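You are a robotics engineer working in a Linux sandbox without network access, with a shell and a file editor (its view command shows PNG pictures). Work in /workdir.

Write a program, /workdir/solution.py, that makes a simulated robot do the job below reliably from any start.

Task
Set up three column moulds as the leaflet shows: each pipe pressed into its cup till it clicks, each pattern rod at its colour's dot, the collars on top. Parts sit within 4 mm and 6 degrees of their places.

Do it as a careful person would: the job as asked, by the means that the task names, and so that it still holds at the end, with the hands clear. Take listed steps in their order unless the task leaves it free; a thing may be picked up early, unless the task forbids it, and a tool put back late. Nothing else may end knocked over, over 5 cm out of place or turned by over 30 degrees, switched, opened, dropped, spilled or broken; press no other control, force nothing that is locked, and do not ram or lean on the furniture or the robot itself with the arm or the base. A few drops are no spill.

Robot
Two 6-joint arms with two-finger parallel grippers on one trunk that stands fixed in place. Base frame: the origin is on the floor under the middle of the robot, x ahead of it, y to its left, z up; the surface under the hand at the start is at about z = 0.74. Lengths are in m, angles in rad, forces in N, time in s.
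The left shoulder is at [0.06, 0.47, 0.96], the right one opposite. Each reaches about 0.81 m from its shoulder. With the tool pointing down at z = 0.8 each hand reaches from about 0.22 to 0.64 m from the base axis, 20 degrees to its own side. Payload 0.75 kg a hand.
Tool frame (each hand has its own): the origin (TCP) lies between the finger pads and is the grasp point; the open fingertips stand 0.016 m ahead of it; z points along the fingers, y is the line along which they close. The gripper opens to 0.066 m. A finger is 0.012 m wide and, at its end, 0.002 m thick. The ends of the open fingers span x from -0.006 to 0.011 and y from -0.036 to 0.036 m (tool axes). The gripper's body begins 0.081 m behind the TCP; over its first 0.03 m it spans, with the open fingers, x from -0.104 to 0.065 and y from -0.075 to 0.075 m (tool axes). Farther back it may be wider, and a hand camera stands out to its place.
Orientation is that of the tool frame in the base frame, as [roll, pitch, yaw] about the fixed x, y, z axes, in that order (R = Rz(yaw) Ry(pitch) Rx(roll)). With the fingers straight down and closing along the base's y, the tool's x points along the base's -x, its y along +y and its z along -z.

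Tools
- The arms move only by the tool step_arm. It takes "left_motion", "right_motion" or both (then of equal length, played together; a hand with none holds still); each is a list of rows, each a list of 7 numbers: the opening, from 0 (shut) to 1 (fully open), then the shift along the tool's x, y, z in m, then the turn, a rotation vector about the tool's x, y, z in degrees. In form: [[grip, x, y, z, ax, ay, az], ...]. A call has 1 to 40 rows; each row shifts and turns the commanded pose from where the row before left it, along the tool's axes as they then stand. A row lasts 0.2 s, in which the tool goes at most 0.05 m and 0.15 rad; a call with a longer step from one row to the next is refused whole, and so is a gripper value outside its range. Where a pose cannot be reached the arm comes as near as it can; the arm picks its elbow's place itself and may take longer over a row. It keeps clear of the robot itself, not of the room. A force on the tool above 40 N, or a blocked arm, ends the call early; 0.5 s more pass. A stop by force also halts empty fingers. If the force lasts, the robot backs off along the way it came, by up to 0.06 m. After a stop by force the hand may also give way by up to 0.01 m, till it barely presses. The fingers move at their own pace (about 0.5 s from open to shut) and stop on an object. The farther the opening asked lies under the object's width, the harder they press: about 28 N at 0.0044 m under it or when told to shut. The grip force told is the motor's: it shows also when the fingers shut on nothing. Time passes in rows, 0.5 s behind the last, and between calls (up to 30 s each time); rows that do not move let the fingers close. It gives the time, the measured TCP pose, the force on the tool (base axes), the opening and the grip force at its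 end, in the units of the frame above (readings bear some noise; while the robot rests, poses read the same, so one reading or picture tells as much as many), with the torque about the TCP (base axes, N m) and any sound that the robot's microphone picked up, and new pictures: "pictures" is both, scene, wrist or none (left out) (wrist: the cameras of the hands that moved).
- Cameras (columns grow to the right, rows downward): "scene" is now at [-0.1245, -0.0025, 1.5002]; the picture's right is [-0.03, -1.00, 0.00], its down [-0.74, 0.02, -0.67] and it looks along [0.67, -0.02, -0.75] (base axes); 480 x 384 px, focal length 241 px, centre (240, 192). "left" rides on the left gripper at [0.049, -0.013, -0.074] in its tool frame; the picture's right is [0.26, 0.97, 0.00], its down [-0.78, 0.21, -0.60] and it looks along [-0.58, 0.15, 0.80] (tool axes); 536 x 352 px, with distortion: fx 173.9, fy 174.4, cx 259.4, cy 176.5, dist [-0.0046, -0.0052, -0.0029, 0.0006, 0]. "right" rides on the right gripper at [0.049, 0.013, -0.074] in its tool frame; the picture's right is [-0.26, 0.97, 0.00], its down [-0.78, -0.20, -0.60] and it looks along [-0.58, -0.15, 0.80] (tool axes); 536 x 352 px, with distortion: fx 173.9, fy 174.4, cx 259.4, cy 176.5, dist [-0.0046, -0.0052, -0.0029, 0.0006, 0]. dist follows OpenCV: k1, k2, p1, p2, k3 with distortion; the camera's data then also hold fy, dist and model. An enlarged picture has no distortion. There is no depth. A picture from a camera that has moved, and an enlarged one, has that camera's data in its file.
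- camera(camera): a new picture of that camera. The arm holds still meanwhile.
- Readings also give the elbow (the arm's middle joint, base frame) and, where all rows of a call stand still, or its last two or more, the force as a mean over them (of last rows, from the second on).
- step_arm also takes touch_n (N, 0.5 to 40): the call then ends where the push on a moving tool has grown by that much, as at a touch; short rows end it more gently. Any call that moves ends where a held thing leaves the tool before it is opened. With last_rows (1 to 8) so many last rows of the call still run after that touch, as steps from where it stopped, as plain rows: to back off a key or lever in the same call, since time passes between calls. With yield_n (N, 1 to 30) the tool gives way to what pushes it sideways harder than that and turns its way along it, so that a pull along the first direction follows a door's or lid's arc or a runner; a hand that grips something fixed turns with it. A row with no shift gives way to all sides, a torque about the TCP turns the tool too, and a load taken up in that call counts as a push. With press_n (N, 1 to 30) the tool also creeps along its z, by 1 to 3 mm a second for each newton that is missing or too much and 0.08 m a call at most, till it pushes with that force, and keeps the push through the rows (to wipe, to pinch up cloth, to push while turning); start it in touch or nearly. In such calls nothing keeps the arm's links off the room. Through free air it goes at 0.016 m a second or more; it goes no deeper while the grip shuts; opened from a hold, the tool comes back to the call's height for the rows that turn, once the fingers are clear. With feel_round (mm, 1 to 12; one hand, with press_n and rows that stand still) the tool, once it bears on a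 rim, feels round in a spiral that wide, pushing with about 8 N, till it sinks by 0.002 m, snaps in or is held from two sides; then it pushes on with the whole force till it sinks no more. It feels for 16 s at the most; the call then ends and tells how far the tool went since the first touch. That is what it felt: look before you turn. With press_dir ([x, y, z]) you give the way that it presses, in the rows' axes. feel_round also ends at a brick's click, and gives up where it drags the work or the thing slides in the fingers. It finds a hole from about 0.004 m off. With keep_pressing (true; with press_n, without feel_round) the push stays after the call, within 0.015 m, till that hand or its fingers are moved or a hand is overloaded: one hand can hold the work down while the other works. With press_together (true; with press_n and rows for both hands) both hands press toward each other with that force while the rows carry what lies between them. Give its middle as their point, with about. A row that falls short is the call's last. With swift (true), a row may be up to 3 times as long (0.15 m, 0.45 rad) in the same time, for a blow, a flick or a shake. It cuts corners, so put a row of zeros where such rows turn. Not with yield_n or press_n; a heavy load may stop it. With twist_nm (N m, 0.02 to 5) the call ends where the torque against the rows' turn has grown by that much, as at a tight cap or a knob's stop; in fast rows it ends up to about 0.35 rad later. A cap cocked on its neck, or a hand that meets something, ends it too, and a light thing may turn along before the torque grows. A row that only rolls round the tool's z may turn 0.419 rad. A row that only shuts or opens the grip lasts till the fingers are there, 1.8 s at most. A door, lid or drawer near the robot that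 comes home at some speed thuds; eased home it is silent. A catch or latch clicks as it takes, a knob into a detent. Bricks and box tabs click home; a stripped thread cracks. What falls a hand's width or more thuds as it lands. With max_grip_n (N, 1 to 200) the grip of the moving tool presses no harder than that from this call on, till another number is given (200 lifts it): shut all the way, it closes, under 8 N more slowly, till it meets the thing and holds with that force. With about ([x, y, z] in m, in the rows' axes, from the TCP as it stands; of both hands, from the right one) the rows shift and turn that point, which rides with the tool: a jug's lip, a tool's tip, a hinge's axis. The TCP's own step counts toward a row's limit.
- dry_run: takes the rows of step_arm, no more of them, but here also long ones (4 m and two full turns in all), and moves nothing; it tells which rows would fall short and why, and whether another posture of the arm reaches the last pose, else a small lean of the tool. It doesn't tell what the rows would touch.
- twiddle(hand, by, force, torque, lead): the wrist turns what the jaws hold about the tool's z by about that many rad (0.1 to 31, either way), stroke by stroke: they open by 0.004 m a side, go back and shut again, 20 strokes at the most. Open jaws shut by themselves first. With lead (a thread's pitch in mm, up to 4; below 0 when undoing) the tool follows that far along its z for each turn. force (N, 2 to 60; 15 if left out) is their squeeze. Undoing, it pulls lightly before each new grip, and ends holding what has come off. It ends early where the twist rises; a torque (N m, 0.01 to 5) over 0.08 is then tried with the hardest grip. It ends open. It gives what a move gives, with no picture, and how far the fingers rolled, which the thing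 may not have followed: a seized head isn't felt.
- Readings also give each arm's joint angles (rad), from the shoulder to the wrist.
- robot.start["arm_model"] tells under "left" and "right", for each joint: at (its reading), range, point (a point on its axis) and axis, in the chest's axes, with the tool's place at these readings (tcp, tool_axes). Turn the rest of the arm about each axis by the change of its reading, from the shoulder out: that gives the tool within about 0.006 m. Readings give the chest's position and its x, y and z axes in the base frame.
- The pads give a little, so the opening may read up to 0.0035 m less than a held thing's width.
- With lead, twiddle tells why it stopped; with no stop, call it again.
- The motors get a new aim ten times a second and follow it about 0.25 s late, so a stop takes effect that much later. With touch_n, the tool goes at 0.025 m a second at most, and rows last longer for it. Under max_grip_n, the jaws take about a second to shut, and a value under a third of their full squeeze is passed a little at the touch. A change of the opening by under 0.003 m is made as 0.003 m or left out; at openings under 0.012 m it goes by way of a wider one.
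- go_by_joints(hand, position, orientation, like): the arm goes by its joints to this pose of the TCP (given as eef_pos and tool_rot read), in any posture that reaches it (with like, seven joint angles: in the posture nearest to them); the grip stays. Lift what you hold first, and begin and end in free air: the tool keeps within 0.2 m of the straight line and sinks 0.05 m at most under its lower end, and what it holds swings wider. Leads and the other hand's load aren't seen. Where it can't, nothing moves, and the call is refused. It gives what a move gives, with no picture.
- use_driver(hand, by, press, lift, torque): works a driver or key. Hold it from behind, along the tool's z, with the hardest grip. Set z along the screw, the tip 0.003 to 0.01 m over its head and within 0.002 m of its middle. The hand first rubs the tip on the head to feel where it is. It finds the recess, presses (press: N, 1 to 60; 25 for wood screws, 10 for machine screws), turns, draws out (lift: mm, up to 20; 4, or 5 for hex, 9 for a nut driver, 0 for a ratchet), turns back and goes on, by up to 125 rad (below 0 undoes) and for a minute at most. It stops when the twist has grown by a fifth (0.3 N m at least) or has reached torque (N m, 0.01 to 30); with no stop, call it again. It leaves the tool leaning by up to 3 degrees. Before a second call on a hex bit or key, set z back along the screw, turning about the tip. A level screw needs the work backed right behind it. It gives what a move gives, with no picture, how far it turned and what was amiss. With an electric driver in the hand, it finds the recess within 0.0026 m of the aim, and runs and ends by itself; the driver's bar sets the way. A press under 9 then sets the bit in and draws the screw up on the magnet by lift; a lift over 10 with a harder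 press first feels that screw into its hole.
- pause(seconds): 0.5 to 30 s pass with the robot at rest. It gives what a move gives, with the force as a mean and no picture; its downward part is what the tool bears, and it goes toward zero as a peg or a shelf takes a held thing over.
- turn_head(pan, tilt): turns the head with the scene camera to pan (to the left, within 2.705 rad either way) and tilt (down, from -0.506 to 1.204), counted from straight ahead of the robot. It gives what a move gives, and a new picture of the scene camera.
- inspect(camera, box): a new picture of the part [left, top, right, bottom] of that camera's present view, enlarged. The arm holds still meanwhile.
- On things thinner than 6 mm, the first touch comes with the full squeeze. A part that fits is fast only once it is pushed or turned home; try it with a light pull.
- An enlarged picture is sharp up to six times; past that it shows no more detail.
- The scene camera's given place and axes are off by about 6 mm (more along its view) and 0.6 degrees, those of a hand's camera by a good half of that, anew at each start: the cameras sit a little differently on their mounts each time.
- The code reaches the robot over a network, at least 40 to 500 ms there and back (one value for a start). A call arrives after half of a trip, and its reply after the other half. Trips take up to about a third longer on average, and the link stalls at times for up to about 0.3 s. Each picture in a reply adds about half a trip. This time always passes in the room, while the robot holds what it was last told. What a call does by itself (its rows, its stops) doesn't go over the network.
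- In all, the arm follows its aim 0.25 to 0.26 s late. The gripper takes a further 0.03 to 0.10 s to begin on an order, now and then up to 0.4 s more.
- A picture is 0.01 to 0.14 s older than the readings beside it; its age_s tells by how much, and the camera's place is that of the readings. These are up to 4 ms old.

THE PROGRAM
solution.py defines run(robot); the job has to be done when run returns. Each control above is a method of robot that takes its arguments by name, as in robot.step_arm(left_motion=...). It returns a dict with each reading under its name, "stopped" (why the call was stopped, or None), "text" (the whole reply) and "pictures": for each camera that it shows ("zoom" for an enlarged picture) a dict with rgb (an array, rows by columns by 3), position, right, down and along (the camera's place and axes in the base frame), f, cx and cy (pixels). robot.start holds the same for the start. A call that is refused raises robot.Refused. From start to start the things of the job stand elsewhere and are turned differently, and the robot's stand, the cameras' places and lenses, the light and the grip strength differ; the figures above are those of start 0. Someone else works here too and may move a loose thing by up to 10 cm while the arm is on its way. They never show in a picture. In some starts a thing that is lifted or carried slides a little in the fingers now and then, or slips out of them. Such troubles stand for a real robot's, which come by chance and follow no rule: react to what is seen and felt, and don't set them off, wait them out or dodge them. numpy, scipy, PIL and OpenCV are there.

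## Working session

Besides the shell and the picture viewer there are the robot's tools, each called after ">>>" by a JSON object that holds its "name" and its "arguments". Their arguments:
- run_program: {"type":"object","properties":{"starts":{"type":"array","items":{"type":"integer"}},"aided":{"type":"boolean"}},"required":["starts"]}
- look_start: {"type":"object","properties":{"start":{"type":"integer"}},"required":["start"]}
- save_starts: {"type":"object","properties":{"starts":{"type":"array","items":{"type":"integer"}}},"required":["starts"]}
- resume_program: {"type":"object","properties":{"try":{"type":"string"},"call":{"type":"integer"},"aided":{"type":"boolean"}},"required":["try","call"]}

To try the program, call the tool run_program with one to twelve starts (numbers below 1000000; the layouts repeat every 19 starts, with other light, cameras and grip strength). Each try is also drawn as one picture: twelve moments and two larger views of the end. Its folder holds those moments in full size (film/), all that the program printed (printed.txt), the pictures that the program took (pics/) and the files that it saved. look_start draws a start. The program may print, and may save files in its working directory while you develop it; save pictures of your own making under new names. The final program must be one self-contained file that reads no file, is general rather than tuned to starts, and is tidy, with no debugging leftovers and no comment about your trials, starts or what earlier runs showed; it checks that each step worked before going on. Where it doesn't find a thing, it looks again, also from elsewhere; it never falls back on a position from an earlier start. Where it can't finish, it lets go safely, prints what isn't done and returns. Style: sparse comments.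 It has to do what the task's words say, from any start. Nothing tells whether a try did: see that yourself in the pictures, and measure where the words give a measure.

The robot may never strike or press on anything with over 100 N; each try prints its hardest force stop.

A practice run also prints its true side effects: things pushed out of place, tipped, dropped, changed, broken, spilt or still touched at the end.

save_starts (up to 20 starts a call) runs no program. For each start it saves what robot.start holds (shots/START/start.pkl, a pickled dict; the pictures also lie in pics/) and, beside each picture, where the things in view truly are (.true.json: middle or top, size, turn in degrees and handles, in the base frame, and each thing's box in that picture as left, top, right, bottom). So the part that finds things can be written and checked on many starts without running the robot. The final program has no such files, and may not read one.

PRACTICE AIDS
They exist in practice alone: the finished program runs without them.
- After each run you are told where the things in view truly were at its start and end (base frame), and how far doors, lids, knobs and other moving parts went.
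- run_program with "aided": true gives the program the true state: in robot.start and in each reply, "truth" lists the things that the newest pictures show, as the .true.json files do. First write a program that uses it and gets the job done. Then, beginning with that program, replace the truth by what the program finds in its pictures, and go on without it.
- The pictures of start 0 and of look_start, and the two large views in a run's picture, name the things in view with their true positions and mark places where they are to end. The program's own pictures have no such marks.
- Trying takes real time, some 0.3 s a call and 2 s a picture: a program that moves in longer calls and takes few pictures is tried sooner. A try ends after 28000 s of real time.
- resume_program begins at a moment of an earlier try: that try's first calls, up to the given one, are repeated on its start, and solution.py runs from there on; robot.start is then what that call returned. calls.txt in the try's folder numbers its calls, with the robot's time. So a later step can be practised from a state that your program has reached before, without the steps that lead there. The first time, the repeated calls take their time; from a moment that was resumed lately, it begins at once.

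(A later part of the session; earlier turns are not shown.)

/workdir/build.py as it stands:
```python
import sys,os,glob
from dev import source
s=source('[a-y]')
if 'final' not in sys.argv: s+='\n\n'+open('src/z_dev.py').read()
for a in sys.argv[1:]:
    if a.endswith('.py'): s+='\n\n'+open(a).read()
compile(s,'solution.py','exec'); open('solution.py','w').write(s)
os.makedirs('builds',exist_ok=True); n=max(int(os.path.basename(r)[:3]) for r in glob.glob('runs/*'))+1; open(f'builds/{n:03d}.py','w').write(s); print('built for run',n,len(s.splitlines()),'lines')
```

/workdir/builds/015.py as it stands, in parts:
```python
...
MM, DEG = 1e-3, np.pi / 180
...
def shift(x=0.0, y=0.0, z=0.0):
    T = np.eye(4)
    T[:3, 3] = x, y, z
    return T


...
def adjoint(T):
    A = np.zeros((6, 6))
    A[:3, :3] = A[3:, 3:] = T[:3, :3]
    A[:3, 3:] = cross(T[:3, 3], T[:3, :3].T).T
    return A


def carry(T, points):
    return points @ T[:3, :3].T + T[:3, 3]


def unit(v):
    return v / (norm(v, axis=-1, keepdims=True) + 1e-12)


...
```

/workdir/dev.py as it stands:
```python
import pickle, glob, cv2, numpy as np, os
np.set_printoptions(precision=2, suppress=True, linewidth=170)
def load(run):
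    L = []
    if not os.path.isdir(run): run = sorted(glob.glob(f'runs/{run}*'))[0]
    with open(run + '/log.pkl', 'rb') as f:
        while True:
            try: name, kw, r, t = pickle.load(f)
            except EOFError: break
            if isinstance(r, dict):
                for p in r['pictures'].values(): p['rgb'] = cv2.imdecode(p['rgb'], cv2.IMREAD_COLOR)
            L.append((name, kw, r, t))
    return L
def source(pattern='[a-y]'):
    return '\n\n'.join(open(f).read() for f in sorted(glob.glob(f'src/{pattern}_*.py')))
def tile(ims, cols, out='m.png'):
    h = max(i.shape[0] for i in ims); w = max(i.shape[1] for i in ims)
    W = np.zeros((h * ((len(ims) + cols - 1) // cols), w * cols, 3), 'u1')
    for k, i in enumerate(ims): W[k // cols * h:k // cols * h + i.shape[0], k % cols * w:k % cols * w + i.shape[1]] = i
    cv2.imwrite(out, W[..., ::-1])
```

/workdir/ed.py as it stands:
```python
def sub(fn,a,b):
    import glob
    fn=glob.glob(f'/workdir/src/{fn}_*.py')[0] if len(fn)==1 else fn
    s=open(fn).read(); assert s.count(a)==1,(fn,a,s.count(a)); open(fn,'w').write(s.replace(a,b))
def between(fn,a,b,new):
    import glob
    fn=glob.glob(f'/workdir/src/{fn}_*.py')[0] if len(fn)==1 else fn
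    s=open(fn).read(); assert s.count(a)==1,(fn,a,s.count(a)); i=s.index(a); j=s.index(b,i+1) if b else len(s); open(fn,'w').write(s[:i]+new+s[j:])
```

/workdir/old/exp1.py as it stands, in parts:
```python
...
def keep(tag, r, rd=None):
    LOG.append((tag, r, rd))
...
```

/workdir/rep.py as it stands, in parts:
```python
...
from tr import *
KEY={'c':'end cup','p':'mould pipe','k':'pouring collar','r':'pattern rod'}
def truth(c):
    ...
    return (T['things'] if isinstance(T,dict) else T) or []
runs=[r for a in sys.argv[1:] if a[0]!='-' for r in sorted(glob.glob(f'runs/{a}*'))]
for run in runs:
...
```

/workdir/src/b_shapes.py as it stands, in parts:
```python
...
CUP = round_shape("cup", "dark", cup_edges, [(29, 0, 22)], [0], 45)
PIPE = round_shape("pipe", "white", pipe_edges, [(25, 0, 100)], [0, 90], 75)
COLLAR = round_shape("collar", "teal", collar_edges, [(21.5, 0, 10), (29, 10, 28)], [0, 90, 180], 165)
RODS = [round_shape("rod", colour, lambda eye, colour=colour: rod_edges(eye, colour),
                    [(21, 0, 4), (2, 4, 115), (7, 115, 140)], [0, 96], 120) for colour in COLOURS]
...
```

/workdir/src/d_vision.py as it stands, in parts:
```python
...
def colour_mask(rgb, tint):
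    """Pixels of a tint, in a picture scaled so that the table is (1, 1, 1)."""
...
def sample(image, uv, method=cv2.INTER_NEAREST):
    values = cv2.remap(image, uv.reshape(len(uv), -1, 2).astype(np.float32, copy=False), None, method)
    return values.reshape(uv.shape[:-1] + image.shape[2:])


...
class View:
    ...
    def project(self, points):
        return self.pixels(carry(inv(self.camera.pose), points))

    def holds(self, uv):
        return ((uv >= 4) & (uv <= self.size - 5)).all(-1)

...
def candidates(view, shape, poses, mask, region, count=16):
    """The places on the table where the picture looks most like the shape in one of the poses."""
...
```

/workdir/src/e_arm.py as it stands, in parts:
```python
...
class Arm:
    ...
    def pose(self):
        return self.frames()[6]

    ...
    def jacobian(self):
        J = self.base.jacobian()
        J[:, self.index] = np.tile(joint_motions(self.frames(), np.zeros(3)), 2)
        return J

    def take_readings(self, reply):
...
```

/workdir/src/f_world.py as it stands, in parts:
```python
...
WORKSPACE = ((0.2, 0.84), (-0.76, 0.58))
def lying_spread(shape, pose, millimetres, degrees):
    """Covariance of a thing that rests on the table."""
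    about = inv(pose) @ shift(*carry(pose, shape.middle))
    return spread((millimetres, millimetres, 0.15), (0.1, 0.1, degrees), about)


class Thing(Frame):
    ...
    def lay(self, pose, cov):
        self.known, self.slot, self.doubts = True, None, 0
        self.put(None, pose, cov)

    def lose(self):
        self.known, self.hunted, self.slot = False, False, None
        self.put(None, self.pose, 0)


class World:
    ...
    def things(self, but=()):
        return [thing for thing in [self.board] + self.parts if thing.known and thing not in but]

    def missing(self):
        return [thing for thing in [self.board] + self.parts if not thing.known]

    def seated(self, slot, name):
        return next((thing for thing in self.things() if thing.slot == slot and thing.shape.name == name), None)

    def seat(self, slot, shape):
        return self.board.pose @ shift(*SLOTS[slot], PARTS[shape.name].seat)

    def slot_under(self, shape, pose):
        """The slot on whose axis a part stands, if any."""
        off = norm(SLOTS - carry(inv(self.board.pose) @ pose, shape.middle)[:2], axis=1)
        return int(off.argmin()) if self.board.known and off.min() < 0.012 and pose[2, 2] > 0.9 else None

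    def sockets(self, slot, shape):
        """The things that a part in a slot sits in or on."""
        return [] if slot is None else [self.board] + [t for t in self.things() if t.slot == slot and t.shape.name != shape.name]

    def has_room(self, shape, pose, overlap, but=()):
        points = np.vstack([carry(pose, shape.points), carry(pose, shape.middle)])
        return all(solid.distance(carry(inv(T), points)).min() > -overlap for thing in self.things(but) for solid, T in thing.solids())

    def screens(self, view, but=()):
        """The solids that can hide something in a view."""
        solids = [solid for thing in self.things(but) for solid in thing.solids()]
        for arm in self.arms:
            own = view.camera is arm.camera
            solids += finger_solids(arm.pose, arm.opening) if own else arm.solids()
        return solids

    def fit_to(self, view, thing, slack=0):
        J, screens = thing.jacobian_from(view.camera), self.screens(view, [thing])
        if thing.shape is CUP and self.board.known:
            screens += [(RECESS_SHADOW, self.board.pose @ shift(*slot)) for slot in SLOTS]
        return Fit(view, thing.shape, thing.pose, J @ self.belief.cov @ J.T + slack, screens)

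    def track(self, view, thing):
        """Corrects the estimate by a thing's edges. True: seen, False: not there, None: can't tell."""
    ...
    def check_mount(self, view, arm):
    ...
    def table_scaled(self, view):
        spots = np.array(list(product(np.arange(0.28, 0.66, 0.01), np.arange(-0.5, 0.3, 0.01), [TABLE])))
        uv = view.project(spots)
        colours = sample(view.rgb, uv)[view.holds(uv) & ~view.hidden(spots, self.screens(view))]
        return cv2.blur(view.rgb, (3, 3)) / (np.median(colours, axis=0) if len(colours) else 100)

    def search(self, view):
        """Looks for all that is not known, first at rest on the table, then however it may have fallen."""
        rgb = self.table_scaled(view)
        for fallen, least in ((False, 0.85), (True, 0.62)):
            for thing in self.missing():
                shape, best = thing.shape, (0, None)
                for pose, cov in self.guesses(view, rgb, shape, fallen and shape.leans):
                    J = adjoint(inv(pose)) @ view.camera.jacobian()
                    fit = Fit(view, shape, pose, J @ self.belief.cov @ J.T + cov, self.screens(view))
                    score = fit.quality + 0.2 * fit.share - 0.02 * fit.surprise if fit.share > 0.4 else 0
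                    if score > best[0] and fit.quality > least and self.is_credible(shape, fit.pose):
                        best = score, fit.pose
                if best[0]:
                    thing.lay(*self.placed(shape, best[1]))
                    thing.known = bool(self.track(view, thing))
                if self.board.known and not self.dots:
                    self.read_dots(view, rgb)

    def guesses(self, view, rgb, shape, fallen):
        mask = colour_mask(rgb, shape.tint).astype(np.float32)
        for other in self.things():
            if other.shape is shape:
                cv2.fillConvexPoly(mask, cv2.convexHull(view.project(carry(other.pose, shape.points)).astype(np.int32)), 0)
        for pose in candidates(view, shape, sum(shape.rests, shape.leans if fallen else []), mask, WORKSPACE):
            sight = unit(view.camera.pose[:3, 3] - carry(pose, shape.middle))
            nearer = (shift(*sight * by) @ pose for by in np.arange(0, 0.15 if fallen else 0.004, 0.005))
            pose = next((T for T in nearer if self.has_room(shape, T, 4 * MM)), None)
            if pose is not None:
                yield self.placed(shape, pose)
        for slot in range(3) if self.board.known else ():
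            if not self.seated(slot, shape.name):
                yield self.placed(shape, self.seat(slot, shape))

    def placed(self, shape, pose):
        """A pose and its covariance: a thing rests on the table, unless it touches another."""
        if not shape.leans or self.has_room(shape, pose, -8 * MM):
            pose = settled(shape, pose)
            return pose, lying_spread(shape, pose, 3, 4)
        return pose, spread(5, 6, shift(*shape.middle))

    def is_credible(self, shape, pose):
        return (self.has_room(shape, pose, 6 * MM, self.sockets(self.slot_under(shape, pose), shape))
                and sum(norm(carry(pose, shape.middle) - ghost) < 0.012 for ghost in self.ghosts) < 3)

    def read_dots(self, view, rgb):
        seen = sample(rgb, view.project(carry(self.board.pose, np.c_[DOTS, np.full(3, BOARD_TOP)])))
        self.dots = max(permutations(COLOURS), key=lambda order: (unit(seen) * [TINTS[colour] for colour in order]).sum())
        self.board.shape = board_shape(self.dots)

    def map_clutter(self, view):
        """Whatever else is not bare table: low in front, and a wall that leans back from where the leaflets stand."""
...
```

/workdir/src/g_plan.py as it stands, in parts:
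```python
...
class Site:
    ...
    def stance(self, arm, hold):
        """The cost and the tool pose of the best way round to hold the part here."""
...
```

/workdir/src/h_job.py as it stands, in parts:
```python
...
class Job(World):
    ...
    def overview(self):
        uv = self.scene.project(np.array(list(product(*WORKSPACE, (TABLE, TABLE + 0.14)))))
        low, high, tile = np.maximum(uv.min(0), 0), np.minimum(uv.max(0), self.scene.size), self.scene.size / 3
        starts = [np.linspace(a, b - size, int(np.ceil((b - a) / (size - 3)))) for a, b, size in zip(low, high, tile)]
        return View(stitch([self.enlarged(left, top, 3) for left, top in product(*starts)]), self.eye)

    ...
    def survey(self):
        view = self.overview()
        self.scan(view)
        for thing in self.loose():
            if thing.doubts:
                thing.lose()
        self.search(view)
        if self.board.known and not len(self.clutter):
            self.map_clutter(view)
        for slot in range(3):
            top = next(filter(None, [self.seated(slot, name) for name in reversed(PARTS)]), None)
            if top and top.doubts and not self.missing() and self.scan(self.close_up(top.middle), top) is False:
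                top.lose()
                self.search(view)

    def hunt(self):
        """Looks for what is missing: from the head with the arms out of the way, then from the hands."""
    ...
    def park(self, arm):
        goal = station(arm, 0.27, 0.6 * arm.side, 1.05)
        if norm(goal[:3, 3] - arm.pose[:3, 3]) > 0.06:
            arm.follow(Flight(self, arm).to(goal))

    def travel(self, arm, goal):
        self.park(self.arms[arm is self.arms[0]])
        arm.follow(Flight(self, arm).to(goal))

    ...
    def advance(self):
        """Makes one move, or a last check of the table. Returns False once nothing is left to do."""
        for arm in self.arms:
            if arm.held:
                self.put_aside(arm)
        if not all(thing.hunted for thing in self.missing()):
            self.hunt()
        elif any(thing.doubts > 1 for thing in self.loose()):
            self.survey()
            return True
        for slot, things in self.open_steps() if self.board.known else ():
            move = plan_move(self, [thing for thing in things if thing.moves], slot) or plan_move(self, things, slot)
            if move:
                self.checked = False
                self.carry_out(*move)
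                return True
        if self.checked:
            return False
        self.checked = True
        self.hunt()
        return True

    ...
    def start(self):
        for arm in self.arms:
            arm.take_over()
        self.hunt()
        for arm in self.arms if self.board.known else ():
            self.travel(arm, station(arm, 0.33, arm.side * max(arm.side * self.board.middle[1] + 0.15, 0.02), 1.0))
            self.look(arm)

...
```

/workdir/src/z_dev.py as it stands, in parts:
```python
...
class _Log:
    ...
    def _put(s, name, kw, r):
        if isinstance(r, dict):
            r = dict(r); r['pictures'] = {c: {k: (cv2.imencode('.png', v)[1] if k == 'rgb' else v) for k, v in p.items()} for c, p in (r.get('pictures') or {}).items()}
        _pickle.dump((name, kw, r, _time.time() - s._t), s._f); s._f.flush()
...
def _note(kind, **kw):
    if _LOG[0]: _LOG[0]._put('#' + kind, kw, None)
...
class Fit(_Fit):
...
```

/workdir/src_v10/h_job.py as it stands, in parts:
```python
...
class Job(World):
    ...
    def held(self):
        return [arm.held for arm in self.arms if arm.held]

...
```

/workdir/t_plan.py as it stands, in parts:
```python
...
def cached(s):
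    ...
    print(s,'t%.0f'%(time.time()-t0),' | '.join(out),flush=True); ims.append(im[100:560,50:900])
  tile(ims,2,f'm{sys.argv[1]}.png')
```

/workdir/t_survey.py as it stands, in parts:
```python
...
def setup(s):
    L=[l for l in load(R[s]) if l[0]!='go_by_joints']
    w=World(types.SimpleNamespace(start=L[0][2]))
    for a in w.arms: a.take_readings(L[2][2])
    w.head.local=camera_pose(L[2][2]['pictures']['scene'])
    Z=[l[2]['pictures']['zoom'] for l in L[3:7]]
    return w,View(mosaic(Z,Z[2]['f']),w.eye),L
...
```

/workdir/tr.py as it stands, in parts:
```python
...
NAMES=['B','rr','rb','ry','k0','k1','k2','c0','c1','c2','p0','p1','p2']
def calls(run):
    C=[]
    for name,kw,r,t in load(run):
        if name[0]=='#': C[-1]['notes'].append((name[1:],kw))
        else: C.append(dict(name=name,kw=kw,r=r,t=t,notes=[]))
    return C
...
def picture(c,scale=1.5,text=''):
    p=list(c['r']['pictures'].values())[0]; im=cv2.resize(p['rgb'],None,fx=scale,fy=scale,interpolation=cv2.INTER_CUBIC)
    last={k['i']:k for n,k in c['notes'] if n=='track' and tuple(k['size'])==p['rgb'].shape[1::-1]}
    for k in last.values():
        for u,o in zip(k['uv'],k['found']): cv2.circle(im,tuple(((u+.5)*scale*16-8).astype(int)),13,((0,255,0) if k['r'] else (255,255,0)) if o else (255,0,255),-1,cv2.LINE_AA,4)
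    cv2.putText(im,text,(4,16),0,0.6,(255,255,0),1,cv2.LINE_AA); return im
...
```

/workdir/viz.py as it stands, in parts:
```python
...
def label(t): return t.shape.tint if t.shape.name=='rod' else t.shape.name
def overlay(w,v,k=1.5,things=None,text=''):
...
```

```bash
cd /workdir && cat > t_fp.py <<'E'
"""false positives (a spare thing of each kind) and hand-view search"""
from t_plan import *
ims=[]
for s in map(int,sys.argv[1:]):
    w,v=cached(s); _,_,L=setup(s); w.scan=None
    extra=[Thing(w.belief,sh) for sh in (CUP,PIPE,COLLAR,RODS[s%3])]; w.parts+=extra
    def report(v,tag):
        t0=time.time(); w.search(v); print(tag,'t%.0f'%(time.time()-t0),[(label(t),(t.middle/MM).round().tolist(),round(t.pose[2,2],2),round(w.fit_to(v,t).quality,2),round(w.fit_to(v,t).share,2)) for t in extra if t.known],end=' ',flush=True)
        if any(t.known for t in extra): ims.append(overlay(w,v,0.7 if tag=='head' else 1.2,[t for t in extra if t.known]))
        for t in extra: t.lose()
    print(s,end=' '); report(v,'head')
    for a in w.arms:
        a.take_readings(L[7][2]); hv=View(L[7][2]['pictures'][a.name],a.camera); w.check_mount(hv,a)
        for t in w.things(): w.track(hv,t)
        report(hv,a.name)
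        vis=[t for t in w.parts[:12] if w.track(hv,t)]; t=vis[s%len(vis)]; pose=t.pose; keep=w.parts; w.parts=keep[:12]; t.lose(); t0=time.time(); w.search(hv); w.parts=keep
        print('refind',label(t),'%.0fmm'%(norm(carry(t.pose-pose,t.shape.middle))/MM) if t.known else 'NO','t%.0f'%(time.time()-t0),end=' | '); t.lay(pose,lying_spread(t.shape,pose,2,2))
    print()
if ims: tile(ims[:9],3,f'm{sys.argv[1]}.png')
E
export OMP_NUM_THREADS=1; (timeout 570 python3 t_fp.py 0 1 3  > o1.txt 2>&1 & timeout 570 python3 t_fp.py 2 5 16 > o2.txt 2>&1; wait); cat o1.txt o2.txt | cut -c1-700
```

```text
0 head t33 [('cup', [506.0, -38.0, 772.0], np.float64(1.0), np.float64(0.63), np.float64(1.0)), ('pipe', [724.0, -271.0, 765.0], np.float64(0.0), np.float64(0.67), np.float64(1.0)), ('collar', [693.0, -456.0, 769.0], np.float64(-1.0), np.float64(0.86), np.float64(0.73))] left t30 [('cup', [645.0, 196.0, 781.0], np.float64(0.66), np.float64(0.58), np.float64(0.77))] refind blue 7mm t2 | right t25 [('cup', [514.0, -220.0, 762.0], np.float64(1.0), np.float64(0.88), np.float64(0.53)), ('pipe', [346.0, 36.0, 827.0], np.float64(0.65), np.float64(0.78), np.float64(0.72))] refind red 0mm t1 | 
1 head t22 [('cup', [503.0, 67.0, 771.0], np.float64(1.0), np.float64(0.63), np.float64(1.0))] left t21 [('cup', [521.0, -10.0, 758.0], np.float64(1.0), np.float64(0.95), np.float64(0.41))] refind collar 21mm t1 | right t21 [] refind blue 0mm t1 | 
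3 head t32 [('cup', [487.0, -83.0, 772.0], np.float64(1.0), np.float64(0.61), np.float64(1.0)), ('collar', [823.0, -198.0, 769.0], np.float64(0.0), np.float64(0.64), np.float64(1.0))] left t36 [('pipe', [754.0, 211.0, 790.0], np.float64(1.0), np.float64(0.83), np.float64(0.52))] refind pipe 0mm t7 | right t32 [('cup', [499.0, -265.0, 764.0], np.float64(1.0), np.float64(1.0), np.float64(0.63)), ('pipe', [335.0, 57.0, 834.0], np.float64(0.51), np.float64(0.7), np.float64(0.59))] refind collar 0mm t1 | 
2 head t30 [('cup', [505.0, -123.0, 770.0], np.float64(1.0), np.float64(0.69), np.float64(0.88)), ('pipe', [687.0, -248.0, 765.0], np.float64(-0.0), np.float64(0.66), np.float64(1.0))] left t51 [] refind cup NO t6 | right t27 [('cup', [511.0, -221.0, 766.0], np.float64(1.0), np.float64(1.0), np.float64(0.64))] refind yellow 0mm t1 | 
5 head t26 [('cup', [496.0, -230.0, 766.0], np.float64(1.0), np.float64(0.79), np.float64(0.69)), ('pipe', [709.0, -13.0, 790.0], np.float64(1.0), np.float64(0.57), np.float64(1.0)), ('collar', [652.0, -459.0, 780.0], np.float64(1.0), np.float64(0.91), np.float64(0.74))] left t34 [('cup', [609.0, 111.0, 780.0], np.float64(0.58), np.float64(0.74), np.float64(1.0)), ('pipe', [850.0, -463.0, 765.0], np.float64(0.0), np.float64(0.79), np.float64(0.72)), ('collar', [762.0, -391.0, 754.0], np.float64(1.0), np.float64(0.81), np.float64(0.4))] refind pipe 0mm t4 | right t22 [('cup', [510.0, -323.0, 762.0], np.float64(1.0), np.float64(1.0), np.float64(0.6)), ('pipe', [852.0, -281.0, 765.0], np.float6
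16 head t29 [('cup', [491.0, -25.0, 768.0], np.float64(1.0), np.float64(0.75), np.float64(0.86))] left t29 [('cup', [505.0, -16.0, 757.0], np.float64(1.0), np.float64(1.0), np.float64(0.43))] refind pipe 0mm t6 | right t36 [('pipe', [719.0, -184.0, 765.0], np.float64(0.0), np.float64(0.56), np.float64(0.9))] refind yellow 0mm t1 | 
```

```bash
cd /workdir && cat > t_cov.py <<'E'
from t_plan import *
R={}
for s in range(19):
    w,v=cached(s); _,_,L=setup(s); views=[('head',v)]
    for t in w.things(): w.track(v,t)
    def go(tag,v):
        rgb=w.table_scaled(v)
        for t in w.parts:
            f=w.fit_to(v,t)
            if f.share<0.4 or f.quality<0.6: continue
            e=f.edges; m=colour_mask(rgb,t.shape.tint).astype('f4'); band=e.normal*e.scale[:,None]*2.5*MM
            R.setdefault((tag,t.shape.tint),[]).append((sample(m,(e.uv-band)[e.main]).mean(),f.quality,np.median(e.scale)*t.shape.size))
    go('head',v)
    for l in L[7:9]:
      for a in w.arms:
        a.take_readings(l[2]); hv=View(l[2]['pictures'][a.name],a.camera); w.check_mount(hv,a)
        for t in w.things(): w.track(hv,t)
        go('hand',hv)
for k,v in sorted(R.items()): v=np.array(v); print(k,len(v),'cover',np.percentile(v[:,0],[0,5,20,50]),'q',np.percentile(v[:,1],[0,5,20,50]))
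E
OMP_NUM_THREADS=1 python3 t_cov.py
```

```text
('hand', 'blue') 41 cover [0.65 0.88 0.97 1.  ] q [0.71 0.93 0.96 1.  ]
('hand', 'dark') 118 cover [0.8  0.87 0.96 1.  ] q [0.69 0.79 0.91 0.98]
('hand', 'red') 37 cover [0.81 0.88 0.95 0.99] q [0.81 0.92 0.98 1.  ]
('hand', 'teal') 94 cover [0.47 0.67 0.74 0.81] q [0.64 0.77 0.93 0.97]
('hand', 'white') 106 cover [0.11 0.45 0.67 0.9 ] q [0.75 0.87 0.93 0.99]
('hand', 'yellow') 20 cover [0.75 0.82 0.84 0.96] q [0.82 0.85 0.92 1.  ]
('head', 'blue') 19 cover [0.99 0.99 1.   1.  ] q [0.96 0.96 0.98 1.  ]
('head', 'dark') 57 cover [0.96 0.99 1.   1.  ] q [0.97 0.97 0.98 0.99]
('head', 'red') 19 cover [0.98 0.98 0.99 1.  ] q [0.9  0.94 0.96 0.98]
('head', 'teal') 57 cover [0.78 0.79 0.82 0.98] q [0.86 0.92 0.96 0.98]
('head', 'white') 57 cover [0.48 0.61 0.7  0.81] q [0.87 0.9  0.95 0.99]
('head', 'yellow') 19 cover [0.96 0.98 0.98 0.99] q [0.88 0.93 0.96 0.97]
```

```bash
cd /workdir && python3 - <<'E'
from ed import *
between('f',"    def search(self","    def placed(",'''    def search(self, view):
        """Looks for all that is not known, first at rest on the table, then however it may have fallen."""
        rgb = self.table_scaled(view)
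        for fallen, least in ((False, 0.85), (True, 0.68)):
            for thing in self.missing():
                shape, fits = thing.shape, []
                mask = self.unexplained(view, rgb, shape)
                for pose, cov in self.guesses(view, mask, shape, fallen and shape.leans):
                    J = adjoint(inv(pose)) @ view.camera.jacobian()
                    fit = Fit(view, shape, pose, J @ self.belief.cov @ J.T + cov, self.screens(view))
                    if fit.share > 0.4 and fit.quality > least and self.is_credible(view, mask, shape, fit):
                        fits.append(fit)
                if fits:
                    best = max(fits, key=lambda fit: fit.quality + 0.2 * fit.share - 0.02 * fit.surprise)
                    thing.lay(*self.placed(shape, best.pose))
                    thing.known = bool(self.track(view, thing))
                if self.board.known and not self.dots:
                    self.read_dots(view, rgb)

    def unexplained(self, view, rgb, shape):
        """Pixels of a shape's tint that do not belong to known things of that shape."""
        mask = colour_mask(rgb, shape.tint).astype(np.float32)
        for other in self.things():
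            uv = view.project(carry(other.pose, shape.points))
            if other.shape is shape and view.holds(uv).any():
                cv2.fillConvexPoly(mask, cv2.convexHull(uv.astype(np.int32)), 0)
        return mask

    def guesses(self, view, mask, shape, fallen):
        for pose in candidates(view, shape, sum(shape.rests, shape.leans if fallen else []), mask, WORKSPACE):
            sight = unit(view.camera.pose[:3, 3] - carry(pose, shape.middle))
            nearer = (shift(*sight * by) @ pose for by in np.arange(0, 0.15 if fallen else 0.004, 0.005))
            pose = next((T for T in nearer if self.has_room(shape, T, 4 * MM)), None)
            if pose is not None:
                yield self.placed(shape, pose)
        for slot in range(3) if self.board.known else ():
            if not self.seated(slot, shape.name):
                yield self.placed(shape, self.seat(slot, shape))

''')
between('f',"    def is_credible(","    def read_dots",'''    def is_credible(self, view, mask, shape, fit):
        edges, middle = fit.edges, carry(fit.pose, shape.middle)
        tinted = sample(mask, (edges.uv - edges.normal * edges.scale[:, None] * 2.5 * MM)[edges.main]).mean()
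        sight = np.linspace(middle, view.camera.pose[:3, 3], 150)
        return (tinted > (0.6 if shape.tint not in ("white", "wood") else 0.35)
                and cKDTree(self.clutter).query(sight)[0].min() > 0.013
                and self.has_room(shape, fit.pose, 6 * MM, self.sockets(self.slot_under(shape, fit.pose), shape))
                and sum(norm(middle - ghost) < 0.012 for ghost in self.ghosts) < 3)

''')
sub('h','''        if self.board.known and not len(self.clutter):
            self.map_clutter(view)
''','')
sub('h','''        self.hunt()
        for arm in self.arms if self.board.known else ():
            self.travel(''','''        self.hunt()
        if not self.board.known:
            return
        for arm in self.arms:
            self.park(arm)
        self.map_clutter(self.overview())
        for arm in self.arms:
            self.travel(''')
E
sed -i 's/round(t.pose\[2,2\],2),round(w.fit_to(v,t).quality,2),round(w.fit_to(v,t).share,2))/"%.2f q%.2f s%.2f"%(t.pose[2,2],w.fit_to(v,t).quality,w.fit_to(v,t).share))/' t_fp.py
export OMP_NUM_THREADS=1; (timeout 570 python3 t_fp.py 0 1 3 7 > o1.txt 2>&1 & timeout 570 python3 t_fp.py 2 5 16 12 > o2.txt 2>&1; wait); cat o1.txt o2.txt | cut -c1-500
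```

```text
0 head t32 [] left t31 [] refind blue 2mm t2 | right t39 [('pipe', [346.0, 37.0, 827.0], '0.66 q0.78 s0.71')] refind red 0mm t1 | 
1 head t29 [] left t33 [] refind collar 0mm t1 | right t22 [] refind blue 0mm t1 | 
3 head t32 [] left t38 [('pipe', [741.0, 431.0, 765.0], '0.00 q0.73 s0.72')] refind pipe 0mm t7 | right t41 [] refind collar 0mm t1 | 
7 head t28 [] left t24 [] refind cup 0mm t0 | right t23 [] refind yellow 0mm t1 | 
2 head t36 [] left t47 [] refind cup NO t4 | right t40 [] refind yellow 0mm t2 | 
5 head t28 [] left t42 [] refind pipe 0mm t6 | right t32 [] refind pipe 564mm t24 | 
16 head t24 [] left t28 [] refind pipe 0mm t6 | right t32 [] refind yellow 0mm t1 | 
12 head t22 [] left t25 [] refind pipe 0mm t4 | right t21 [('pipe', [736.0, -380.0, 791.0], '0.52 q0.70 s0.48')] refind collar 0mm t1 | 
```

```bash
cd /workdir && cat >> src/z_dev.py <<'E'
_search0 = World.search
def _search(w, view):
    M = w.missing(); t0 = _time.process_time(); _search0(w, view); A = [w.board] + w.parts
    if M: _note('search', i=[A.index(t) for t in M], known=[t.known for t in M], pose=[t.pose for t in M], middle=[t.middle for t in M], board=w.board.pose, head=view.camera is w.eye, t=_time.process_time() - t0,
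                all=[t.pose for t in A], allknown=[t.known for t in A], slots=[t.slot for t in A], cam=view.camera.pose, clutter=w.clutter.astype('f4'), dots=w.dots, q=[a.q for a in w.arms])
World.search = _search
_carry0 = Job.carry_out
def _carry(j, thing, arm, hold, source, target):
    _note('move', i=([j.board] + j.parts).index(thing), arm=arm.name, hold=hold, src=source.pose, dst=target.pose, slot=target.slot, cost=(source.stance(arm, hold)[0], target.stance(arm, hold)[0]), board=j.board.pose)
    try: _carry0(j, thing, arm, hold, source, target)
    except Setback as e: _note('setback', why=str(e)); raise
Job.carry_out = _carry
E
cat > x_drop.py <<'E'
_drop = dict(at=None, left=dict(cup=1, pipe=2, rod=2, collar=2), rng=None)
_get0 = _Log.__getattr__
def _get(s, name):
    f = _get0(s, name)
    if name != 'step_arm' or _drop['at'] is None: return f
    def g(**kw):
        key = next(iter(kw)); rows = kw[key]; k = int(len(rows) * _drop['at']); _drop['at'] = None
        kw[key] = (rows[:k] + [[1.0] + r[1:] for r in (rows[k:k + 2] + [[0] * 7] * 4)[:4]] + [[0] * 7] * 4)[-40:]
        r = dict(f(**kw)); r['stopped'] = 'test drop'; return r
    return g
_Log.__getattr__ = _get
_bring0 = Job.bring
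def _bring(j, arm, tool):
    if _drop['rng'] is None: _drop['rng'] = np.random.default_rng(int(abs(j.robot.start['pictures']['scene']['position'][0]) * 1e7))
    rng, name = _drop['rng'], arm.held.shape.name
    if _drop['left'][name] and rng.uniform() < 0.5:
        _drop['left'][name] -= 1; j.park(j.arms[arm is j.arms[0]]); _drop['at'] = rng.uniform(0.4, 0.92)
    _bring0(j, arm, tool)
Job.bring = _bring
E
cat > rp.py <<'E'
"""rp.py RUN... : moves, setbacks and searches"""
from tr import *
KEY={'c':'end cup','p':'mould pipe','k':'pouring collar','r':'pattern rod'}
def truth(c):
    r=c['r']; T=r.get('truth') if isinstance(r,dict) else None
    return (T['things'] if isinstance(T,dict) else T) or []
def tilt(T): return np.degrees(np.arccos(np.clip(T[2,2],-1,1)))
for run in [r for a in sys.argv[1:] if a[0]!='-' for r in sorted(glob.glob(f'runs/{a}*'))]:
    C=calls(run); out=[]; odd=False
    for n,c in enumerate(C):
        for m,k in c['notes']:
            if m=='move':
                if odd or '-a' in sys.argv: out.append('%d %s %s t%d h%d c%.0f>%s'%(n,NAMES[k['i']],k['arm'][0],np.degrees(np.arctan2(k['hold'][0,2],-k['hold'][2,2])),carry(k['hold'],np.array([.003,0,.009]))[2]/MM+.5,sum(k['cost']),'S%d'%k['slot'] if k['slot'] is not None else 'T%d'%tilt(k['dst'])))
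                odd=odd and k['slot'] is None
            if m=='setback': out.append('\n  %d [%s]'%(n,k['why'].replace('stopped in ','').replace('the held thing left the tool','SLIP')[:70])); odd=True
            if m=='press' and k['force']>20: out.append('press%d'%k['force'])
            if m=='search' and len(k['i'])<12:
                for i,kn,T,mid in zip(k['i'],k['known'],k['pose'],k['middle']):
                    if not kn: out.append('%d %s no%s'%(n,NAMES[i],'' if k['head'] else '(h)')); continue
                    S=[t for d in C[n-8:n+1] for t in truth(d) if i and KEY[NAMES[i][0]] in t['name']]; s='%d %s%s %s %d°'%(n,NAMES[i],'' if k['head'] else '(h)',f(carry(inv(k['board']),mid)/MM,0),tilt(T))
                    if S:
                        off=np.array([t for t in [x for d in C[n-8:n+1] for x in truth(d)] if 'centre' in t][0]['centre'])*0
                        t=min(S,key=lambda t:norm(t['centre']-mid)); s+=' (true %s° dz%.0f d%.0f)'%(t.get('tilt'),(mid[2]-t['centre'][2])/MM,norm(mid-t['centre'])/MM)
                    out.append(s)
    print('==',run[5:],len(C),'; '.join(out))
E
python3 build.py x_drop.py
```

```text
built for run 16 1622 lines
```

>>> {"name": "run_program", "arguments": {"starts": [0,3,6,18], "aided": true}}

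```text
start 0: the program ran to its end; ended at 979 s after 744 calls; force stops 0; side effects: none; picture: runs/016_start0/film.png
truly, at the start (base frame, m): end cup middle [0.401, -0.005, 0.751], turned -88.0 degrees; red pattern rod middle [0.57, -0.35, 0.81], turned 99.0 degrees; pouring collar middle [0.294, -0.36, 0.754], turned -47.0 degrees; end cup middle [0.474, 0.147, 0.751], turned 0.0 degrees; blue pattern rod middle [0.758, -0.365, 0.81], turned 6.0 degrees; pouring collar middle [0.418, -0.355, 0.754], turned 41.0 degrees; end cup middle [0.596, 0.113, 0.751], turned 149.0 degrees; yellow pattern rod middle [0.434, -0.25, 0.81], turned -38.0 degrees; pouring collar middle [0.688, -0.448, 0.754], turned 174.0 degrees; mould pipe middle [0.326, 0.107, 0.765], turned -124.0 degrees; mould pipe middle [0.567, 0.22, 0.765], turned 117.0 degrees; mould pipe middle [0.686, 0.191, 0.765], turned 166.0 degrees; letter t middle [0.562, 0.324, 0.759], turned -90.0 degrees; letter r middle [0.562, 0.366, 0.759], turned -90.0 degrees; brass letter holder middle [0.453, 0.45, 0.76], turned -90.0 degrees; letter e middle [0.606, 0.324, 0.759], turned -90.0 degrees
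truly, at the end (base frame, m): end cup middle [0.517, -0.032, 0.763], turned -135.0 degrees; red pattern rod middle [0.517, -0.031, 0.827], turned 99.0 degrees; pouring collar middle [0.518, -0.207, 0.861], turned -162.0 degrees; end cup middle [0.519, -0.119, 0.763], turned -70.0 degrees; blue pattern rod middle [0.518, -0.118, 0.827], turned -58.0 degrees; pouring collar middle [0.517, -0.032, 0.861], turned -49.0 degrees; end cup middle [0.519, -0.207, 0.763], turned 130.0 degrees; yellow pattern rod middle [0.52, -0.206, 0.827], turned -151.0 degrees; pouring collar middle [0.518, -0.12, 0.861], turned -176.0 degrees; mould pipe middle [0.519, -0.119, 0.807], turned -85.0 degrees; mould pipe middle [0.519, -0.207, 0.807], turned -125.0 degrees; mould pipe middle [0.517, -0.032, 0.807], turned -67.0 degrees; honey lip balm middle [0.372, -0.6, 0.776], turned -90.0 degrees; rose lip balm middle [0.372, -0.554, 0.776], turned -90.0 degrees; mint lip balm middle [0.372, -0.646, 0.776], turned -40.0 degrees; mint lip balm middle [0.418, -0.6, 0.776], turned -90.0 degrees
setback: a cup is not where it was
setback: test drop
setback: test drop
setback: stopped in row 12 (left hand): the held thing left the tool
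setback: test drop
setback: stopped in row 4 (left hand): the held thing left the tool
setback: test drop
setback: test drop
setback: test drop
setback: test drop

start 3: the program ran to its end; ended at 761 s after 513 calls; force stops 0; side effects: none; picture: runs/016_start3/film.png
truly, at the start (base frame, m): end cup middle [0.374, -0.123, 0.751], turned -85.0 degrees; red pattern rod middle [0.521, -0.357, 0.81], turned 32.0 degrees; pouring collar middle [0.305, -0.434, 0.754], turned 133.0 degrees; end cup middle [0.41, -0.033, 0.751], turned 76.0 degrees; blue pattern rod middle [0.652, -0.333, 0.81], turned -128.0 degrees; pouring collar middle [0.476, -0.446, 0.754], turned 175.0 degrees; end cup middle [0.637, -0.128, 0.751], turned -141.0 degrees; yellow pattern rod middle [0.388, -0.313, 0.81], turned -123.0 degrees; pouring collar middle [0.637, -0.445, 0.754], turned -141.0 degrees; mould pipe middle [0.336, 0.135, 0.765], turned 31.0 degrees; mould pipe middle [0.555, 0.046, 0.79], turned -100.0 degrees; mould pipe middle [0.634, 0.073, 0.79], turned -91.0 degrees
truly, at the end (base frame, m): end cup middle [0.519, -0.082, 0.763], turned -84.0 degrees; pouring collar middle [0.519, -0.169, 0.861], turned 33.0 degrees; end cup middle [0.519, -0.17, 0.763], turned 117.0 degrees; pouring collar middle [0.518, -0.082, 0.861], turned -125.0 degrees; end cup middle [0.518, -0.258, 0.763], turned 129.0 degrees; pouring collar middle [0.686, -0.067, 0.754], turned -139.0 degrees; mould pipe middle [0.519, -0.17, 0.807], turned -75.0 degrees; mould pipe middle [0.519, -0.082, 0.807], turned -141.0 degrees; mould pipe middle [0.518, -0.258, 0.807], turned -118.0 degrees; rose lip balm middle [0.372, -0.604, 0.776], turned -90.0 degrees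; honey lip balm middle [0.372, -0.65, 0.776], turned -90.0 degrees; mint lip balm middle [0.372, -0.696, 0.776], turned -40.0 degrees; honey lip balm middle [0.418, -0.604, 0.776], turned -40.0 degrees; mint lip balm middle [0.418, -0.65, 0.776], turned -90.0 degrees; rose lip balm middle [0.418, -0.696, 0.776], turned -40.0 degrees; mint lip balm middle [0.464, -0.604, 0.776], turned 10.0 degrees
setback: test drop
setback: test drop
setback: test drop
setback: test drop
setback: test drop
setback: test drop
not done: the collar of mould 3 from the left is not in place

start 6: the program ran to its end; ended at 963 s after 575 calls; force stops 0; side effects: none; picture: runs/016_start6/film.png
truly, at the start (base frame, m): end cup middle [0.35, -0.234, 0.751], turned 116.0 degrees; red pattern rod middle [0.468, -0.529, 0.81], turned -87.0 degrees; pouring collar middle [0.422, -0.647, 0.754], turned -79.0 degrees; end cup middle [0.417, -0.096, 0.751], turned -105.0 degrees; blue pattern rod middle [0.634, -0.442, 0.81], turned 122.0 degrees; pouring collar middle [0.517, -0.621, 0.754], turned -75.0 degrees; end cup middle [0.624, -0.165, 0.751], turned 155.0 degrees; yellow pattern rod middle [0.279, -0.54, 0.81], turned 155.0 degrees; pouring collar middle [0.62, -0.562, 0.754], turned -118.0 degrees; mould pipe middle [0.429, 0.033, 0.765], turned 118.0 degrees; mould pipe middle [0.535, 0.012, 0.765], turned 16.0 degrees; mould pipe middle [0.627, 0.007, 0.765], turned -126.0 degrees; letter t middle [0.562, 0.124, 0.759], turned -90.0 degrees; brass letter holder middle [0.453, 0.25, 0.76], turned -90.0 degrees; letter r middle [0.562, 0.166, 0.759], turned -90.0 degrees; letter r middle [0.562, 0.208, 0.759], turned -90.0 degrees
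truly, at the end (base frame, m): end cup middle [0.517, -0.232, 0.763], turned 99.0 degrees; pouring collar middle [0.519, -0.408, 0.861], turned -33.0 degrees; end cup middle [0.518, -0.321, 0.763], turned -104.0 degrees; blue pattern rod middle [0.519, -0.32, 0.827], turned 143.0 degrees; pouring collar middle [0.517, -0.232, 0.861], turned -29.0 degrees; end cup middle [0.519, -0.408, 0.763], turned -154.0 degrees; yellow pattern rod middle [0.519, -0.409, 0.827], turned -179.0 degrees; pouring collar middle [0.519, -0.321, 0.861], turned -23.0 degrees; mould pipe middle [0.518, -0.321, 0.807], turned -95.0 degrees; mould pipe middle [0.519, -0.408, 0.807], turned 124.0 degrees; mould pipe middle [0.517, -0.232, 0.807], turned -129.0 degrees; rose lip balm middle [0.372, -0.754, 0.776], turned -90.0 degrees; honey lip balm middle [0.418, -0.754, 0.776], turned -40.0 degrees; honey lip balm middle [0.372, -0.8, 0.776], turned -90.0 degrees; mint lip balm middle [0.464, -0.754, 0.776], turned 10.0 degrees; mint lip balm middle [0.418, -0.8, 0.776], turned -90.0 degrees
setback: test drop
setback: test drop
setback: test drop
setback: test drop
setback: test drop
setback: test drop
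setback: a collar is not where it was

start 18: the program ran to its end; ended at 1451 s after 566 calls; force stops 0; side effects: none; picture: runs/016_start18/film.png
truly, at the start (base frame, m): end cup middle [0.291, 0.01, 0.751], turned 31.0 degrees; red pattern rod middle [0.486, -0.227, 0.81], turned 16.0 degrees; pouring collar middle [0.318, -0.247, 0.754], turned -89.0 degrees; end cup middle [0.403, 0.082, 0.751], turned -87.0 degrees; blue pattern rod middle [0.573, -0.21, 0.81], turned -64.0 degrees; pouring collar middle [0.551, -0.328, 0.754], turned -95.0 degrees; end cup middle [0.639, 0.072, 0.751], turned -162.0 degrees; yellow pattern rod middle [0.386, -0.159, 0.81], turned -164.0 degrees; pouring collar middle [0.66, -0.244, 0.754], turned -98.0 degrees; mould pipe middle [0.359, 0.223, 0.765], turned -73.0 degrees; mould pipe middle [0.535, 0.308, 0.79], turned -73.0 degrees; mould pipe middle [0.705, 0.267, 0.765], turned 63.0 degrees; rose lip balm middle [0.372, -0.454, 0.776], turned -90.0 degrees; honey lip balm middle [0.418, -0.454, 0.776], turned -40.0 degrees; mint lip balm middle [0.464, -0.454, 0.776], turned 10.0 degrees
truly, at the end (base frame, m): end cup middle [0.519, 0.067, 0.763], turned 133.0 degrees; red pattern rod middle [0.519, 0.067, 0.827], turned 53.0 degrees; pouring collar middle [0.318, -0.247, 0.754], turned -89.0 degrees; end cup middle [0.519, -0.019, 0.763], turned 42.0 degrees; blue pattern rod middle [0.52, -0.019, 0.827], turned -116.0 degrees; pouring collar middle [0.519, 0.068, 0.861], turned -59.0 degrees; end cup middle [0.517, -0.107, 0.763], turned 117.0 degrees; yellow pattern rod middle [0.386, -0.159, 0.81], turned -164.0 degrees; pouring collar middle [0.518, -0.02, 0.861], turned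 -34.0 degrees; mould pipe middle [0.519, -0.019, 0.807], turned 168.0 degrees; mould pipe middle [0.204, -0.004, 0.765], turned 8.0 degrees; mould pipe middle [0.519, 0.067, 0.807], turned 60.0 degrees; mint lip balm middle [0.372, -0.546, 0.776], turned -40.0 degrees; honey lip balm middle [0.372, -0.5, 0.776], turned -90.0 degrees; rose lip balm middle [0.418, -0.546, 0.776], turned -40.0 degrees; rose lip balm middle [0.372, -0.454, 0.776], turned -90.0 degrees
setback: test drop
setback: test drop
setback: test drop
setback: a rod is not where it was
setback: test drop
setback: test drop
setback: test drop
setback: a pipe is not where it was
not done: the pipe of mould 3 from the left is not in place
not done: the rod of mould 3 from the left is not in place
not done: the collar of mould 3 from the left is not in place
```

```bash
cd /workdir; OMP_NUM_THREADS=1 python3 rp.py 016 | cut -c1-330; python3 - <<'E'
from dev import *
ims=[]
for s in (3,18,6):
    F=sorted(glob.glob(f'runs/016_start{s}/film/*')); print(len(F),F[-3:])
E
```

```text
== 016_start0 745 
  25 [a cup is not where it was]; 32 c2 (-160 114 11) 0° (true 0° dz-0 d8); 32 c2 r t20 h17 c0>S0; 
  43 [test drop]; 52 c2 (10 88 22) 0° (true 0° dz-1 d9); 52 c2 r t20 h17 c0>S0; 
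  173 [test drop]; 187 p2 (48 201 49) 0° (true 180° dz-0 d9); 187 p2 l t29 h40 c0>S0; 
  202 [test drop]; 211 p2 (122 233 19) 85° (true 90° dz-5 d14); 211 p2 l t59 h40 c3>S0; 
  224 [row 4 (left hand): SLIP]; 233 p1 (101 221 24) 90° (true 90° dz0 d9); 233 p2 (203 310 24) 89° (true 90° dz0 d10); 233 p2 l t70 h85 c3>T0; 253 p2 r t20 h70 c0>S0; 
  452 [test drop]; 461 rb (70 -171 14) 95°; 461 rb r t75 h70 c2>T0; 483 rb r t20 h127 c0>S1; 
  535 [test drop]; 544 ry (-140 -169 14) 95° (true 96° dz1 d6); 544 ry r t90 h100 c2>T0; 567 ry r t9 h127 c0>S2; 
  615 [test drop]; 624 k0 (-165 -7 13) 0° (true 0° dz-0 d7); 624 k0 l t40 h19 c0>S0; 
  637 [test drop]; 646 k0 (-162 -5 13) 0° (true 0° dz-0 d6); 646 k0 l t40 h19 c0>S0
== 016_start18 567 
  35 [test drop]; 44 c2 no; 46 c2 no(h); 48 c2(h) (-81 61 12) 21° (true 23° dz-9 d10); 48 c2 l t29 h17 c0>S1; 
  154 [test drop]; 163 p1 no; 165 p1(h) (-304 16 24) 89° (true 90° dz0 d5); 165 p2 l t50 h40 c0>S1; 
  262 [test drop]; 271 rb no; 271 p1 no; 273 rb(h) (138 -48 14) 95° (true 90° dz-7 d128); 273 p1(h) (-306 16 24) 89° (true 90° dz0 d6); 273 rb r t135 h40 c2>T96; 
  276 [a rod is not where it was]; 283 rb no; 283 p1 no; 285 rb no(h); 285 p1(h) (-306 15 24) 89° (true 90° dz0 d6); 287 rb(h) (32 -131 22) 89° (true 90° dz0 d7); 287 rb r t90 h100 c6>T0; 
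  303 [test drop]; 312 rb (-153 65 14) 96° (true 96° dz1 d6); 312 p1 no; 314 p1(h) (-305 16 24) 89° (true 90° dz0 d6); 314 rb r t-59 h70 c1>T0; 335 rb r t29 h127 c0>S1; 
  432 [test drop]; 441 k2 (90 -105 11) 1° (true 0° dz-3 d8); 441 p1 no; 443 p1(h) (-305 16 24) 89° (true 90° dz0 d6); 443 k2 r t20 h19 c1>S1; 
  480 [test drop]; 489 k0 (-106 -86 6) 178° (true 180° dz-7 d9); 489 p1 (217 -182 24) 89° (true 180° dz-42 d281); 489 p1 r t70 h85 c3>T0; 
  492 [a pipe is not where it was]; 499 p1 no; 501 p1(h) (-305 15 24) 90° (true 90° dz0 d6); 501 k0 l t150 h17 c2>T90; 525 k0 l t50 h19 c1>S0; 563 p1 no; 565 p1(h) (-305 15 24) 89° (true 90° dz0 d6)
== 016_start3 514 
  33 [test drop]; 42 c0 (-43 77 24) 0° (true 0° dz-7 d9); 42 c0 r t9 h17 c2>S0; 
  189 [test drop]; 198 p2 (-56 199 49) 0° (true 0° dz0 d10); 198 p2 r t20 h85 c0>S2; 
  240 [test drop]; 249 rr (119 -109 24) 105° (true 105° dz0 d10); 249 rr r t-104 h40 c1>T96; 269 rr r t-59 h70 c1>T0; 
  280 [test drop]; 289 rr (-227 97 14) 95° (true 96° dz1 d9); 289 rr r t90 h70 c6>T0; 310 rr r t20 h127 c0>S0; 
  423 [test drop]; 432 k2 (176 103 13) 0° (true 0° dz-0 d10); 432 k1 r t20 h19 c0>S0; 
  443 [test drop]; 452 k1 (-176 -31 13) 0° (true 0° dz-0 d10); 452 k1 r t20 h19 c0>S0
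== 016_start6 576 
  79 [test drop]; 88 c2 (90 60 10) 0° (true 0° dz-0 d12); 88 c2 r t9 h17 c0>S2; 
  126 [test drop]; 135 p0 (139 354 24) 90° (true 90° dz0 d12); 135 p1 (4 325 24) 89° (true 90° dz0 d11); 135 p2 (-180 34 25) 90° (true 90° dz0 d11); 135 p0 l t50 h85 c3>T0; 159 p0 r t0 h85 c0>S0; 
  256 [test drop]; 265 p1 (-166 10 49) 0° (true 0° dz-0 d11); 265 p1 r t0 h85 c0>S2; 
  349 [test drop]; 358 rb no; 360 rb no(h); 362 rb(h) (112 -39 69) 0° (true 0° dz-0 d12); 362 rb r t9 h127 c0>S1; 
  436 [test drop]; 445 k2 no; 447 k2 no(h); 449 k2(h) (105 -147 13) 0° (true 0° dz-0 d12); 449 k2 r t0 h19 c0>S0; 
  460 [test drop]; 469 k2 (80 17 28) 89° (true 0° dz15 d16); 469 k1 r t0 h19 c0>S0; 
  504 [a collar is not where it was]; 512 k2 no; 514 k2 no(h); 516 k2(h) (89 9 10) 3° (true 0° dz-4 d14); 516 k2 r t0 h19 c3>S1
12 ['runs/016_start3/film/09_505s.png', 'runs/016_start3/film/10_621s.png', 'runs/016_start3/film/11_761s.png']
12 ['runs/016_start18/film/09_1132s.png', 'runs/016_start18/film/10_1266s.png', 'runs/016_start18/film/11_1451s.png']
12 ['runs/016_start6/film/09_725s.png', 'runs/016_start6/film/10_858s.png', 'runs/016_start6/film/11_963s.png']
```

```bash
cd /workdir && OMP_NUM_THREADS=1 python3 - <<'E'
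from tr import *
C=calls('016_start18'); ims=[picture(dict(C[n],notes=[]),1.4,str(n)) for n in (165,48,273,287)]
for s in (18,3):
    im=cv2.imread(sorted(glob.glob(f'runs/016_start{s}/film/*'))[-1])[...,::-1]; k=750/im.shape[1]; ims.append(cv2.resize(im,None,fx=k,fy=k)[:493])
tile(ims,2)
E
```

```text
(no output)
```

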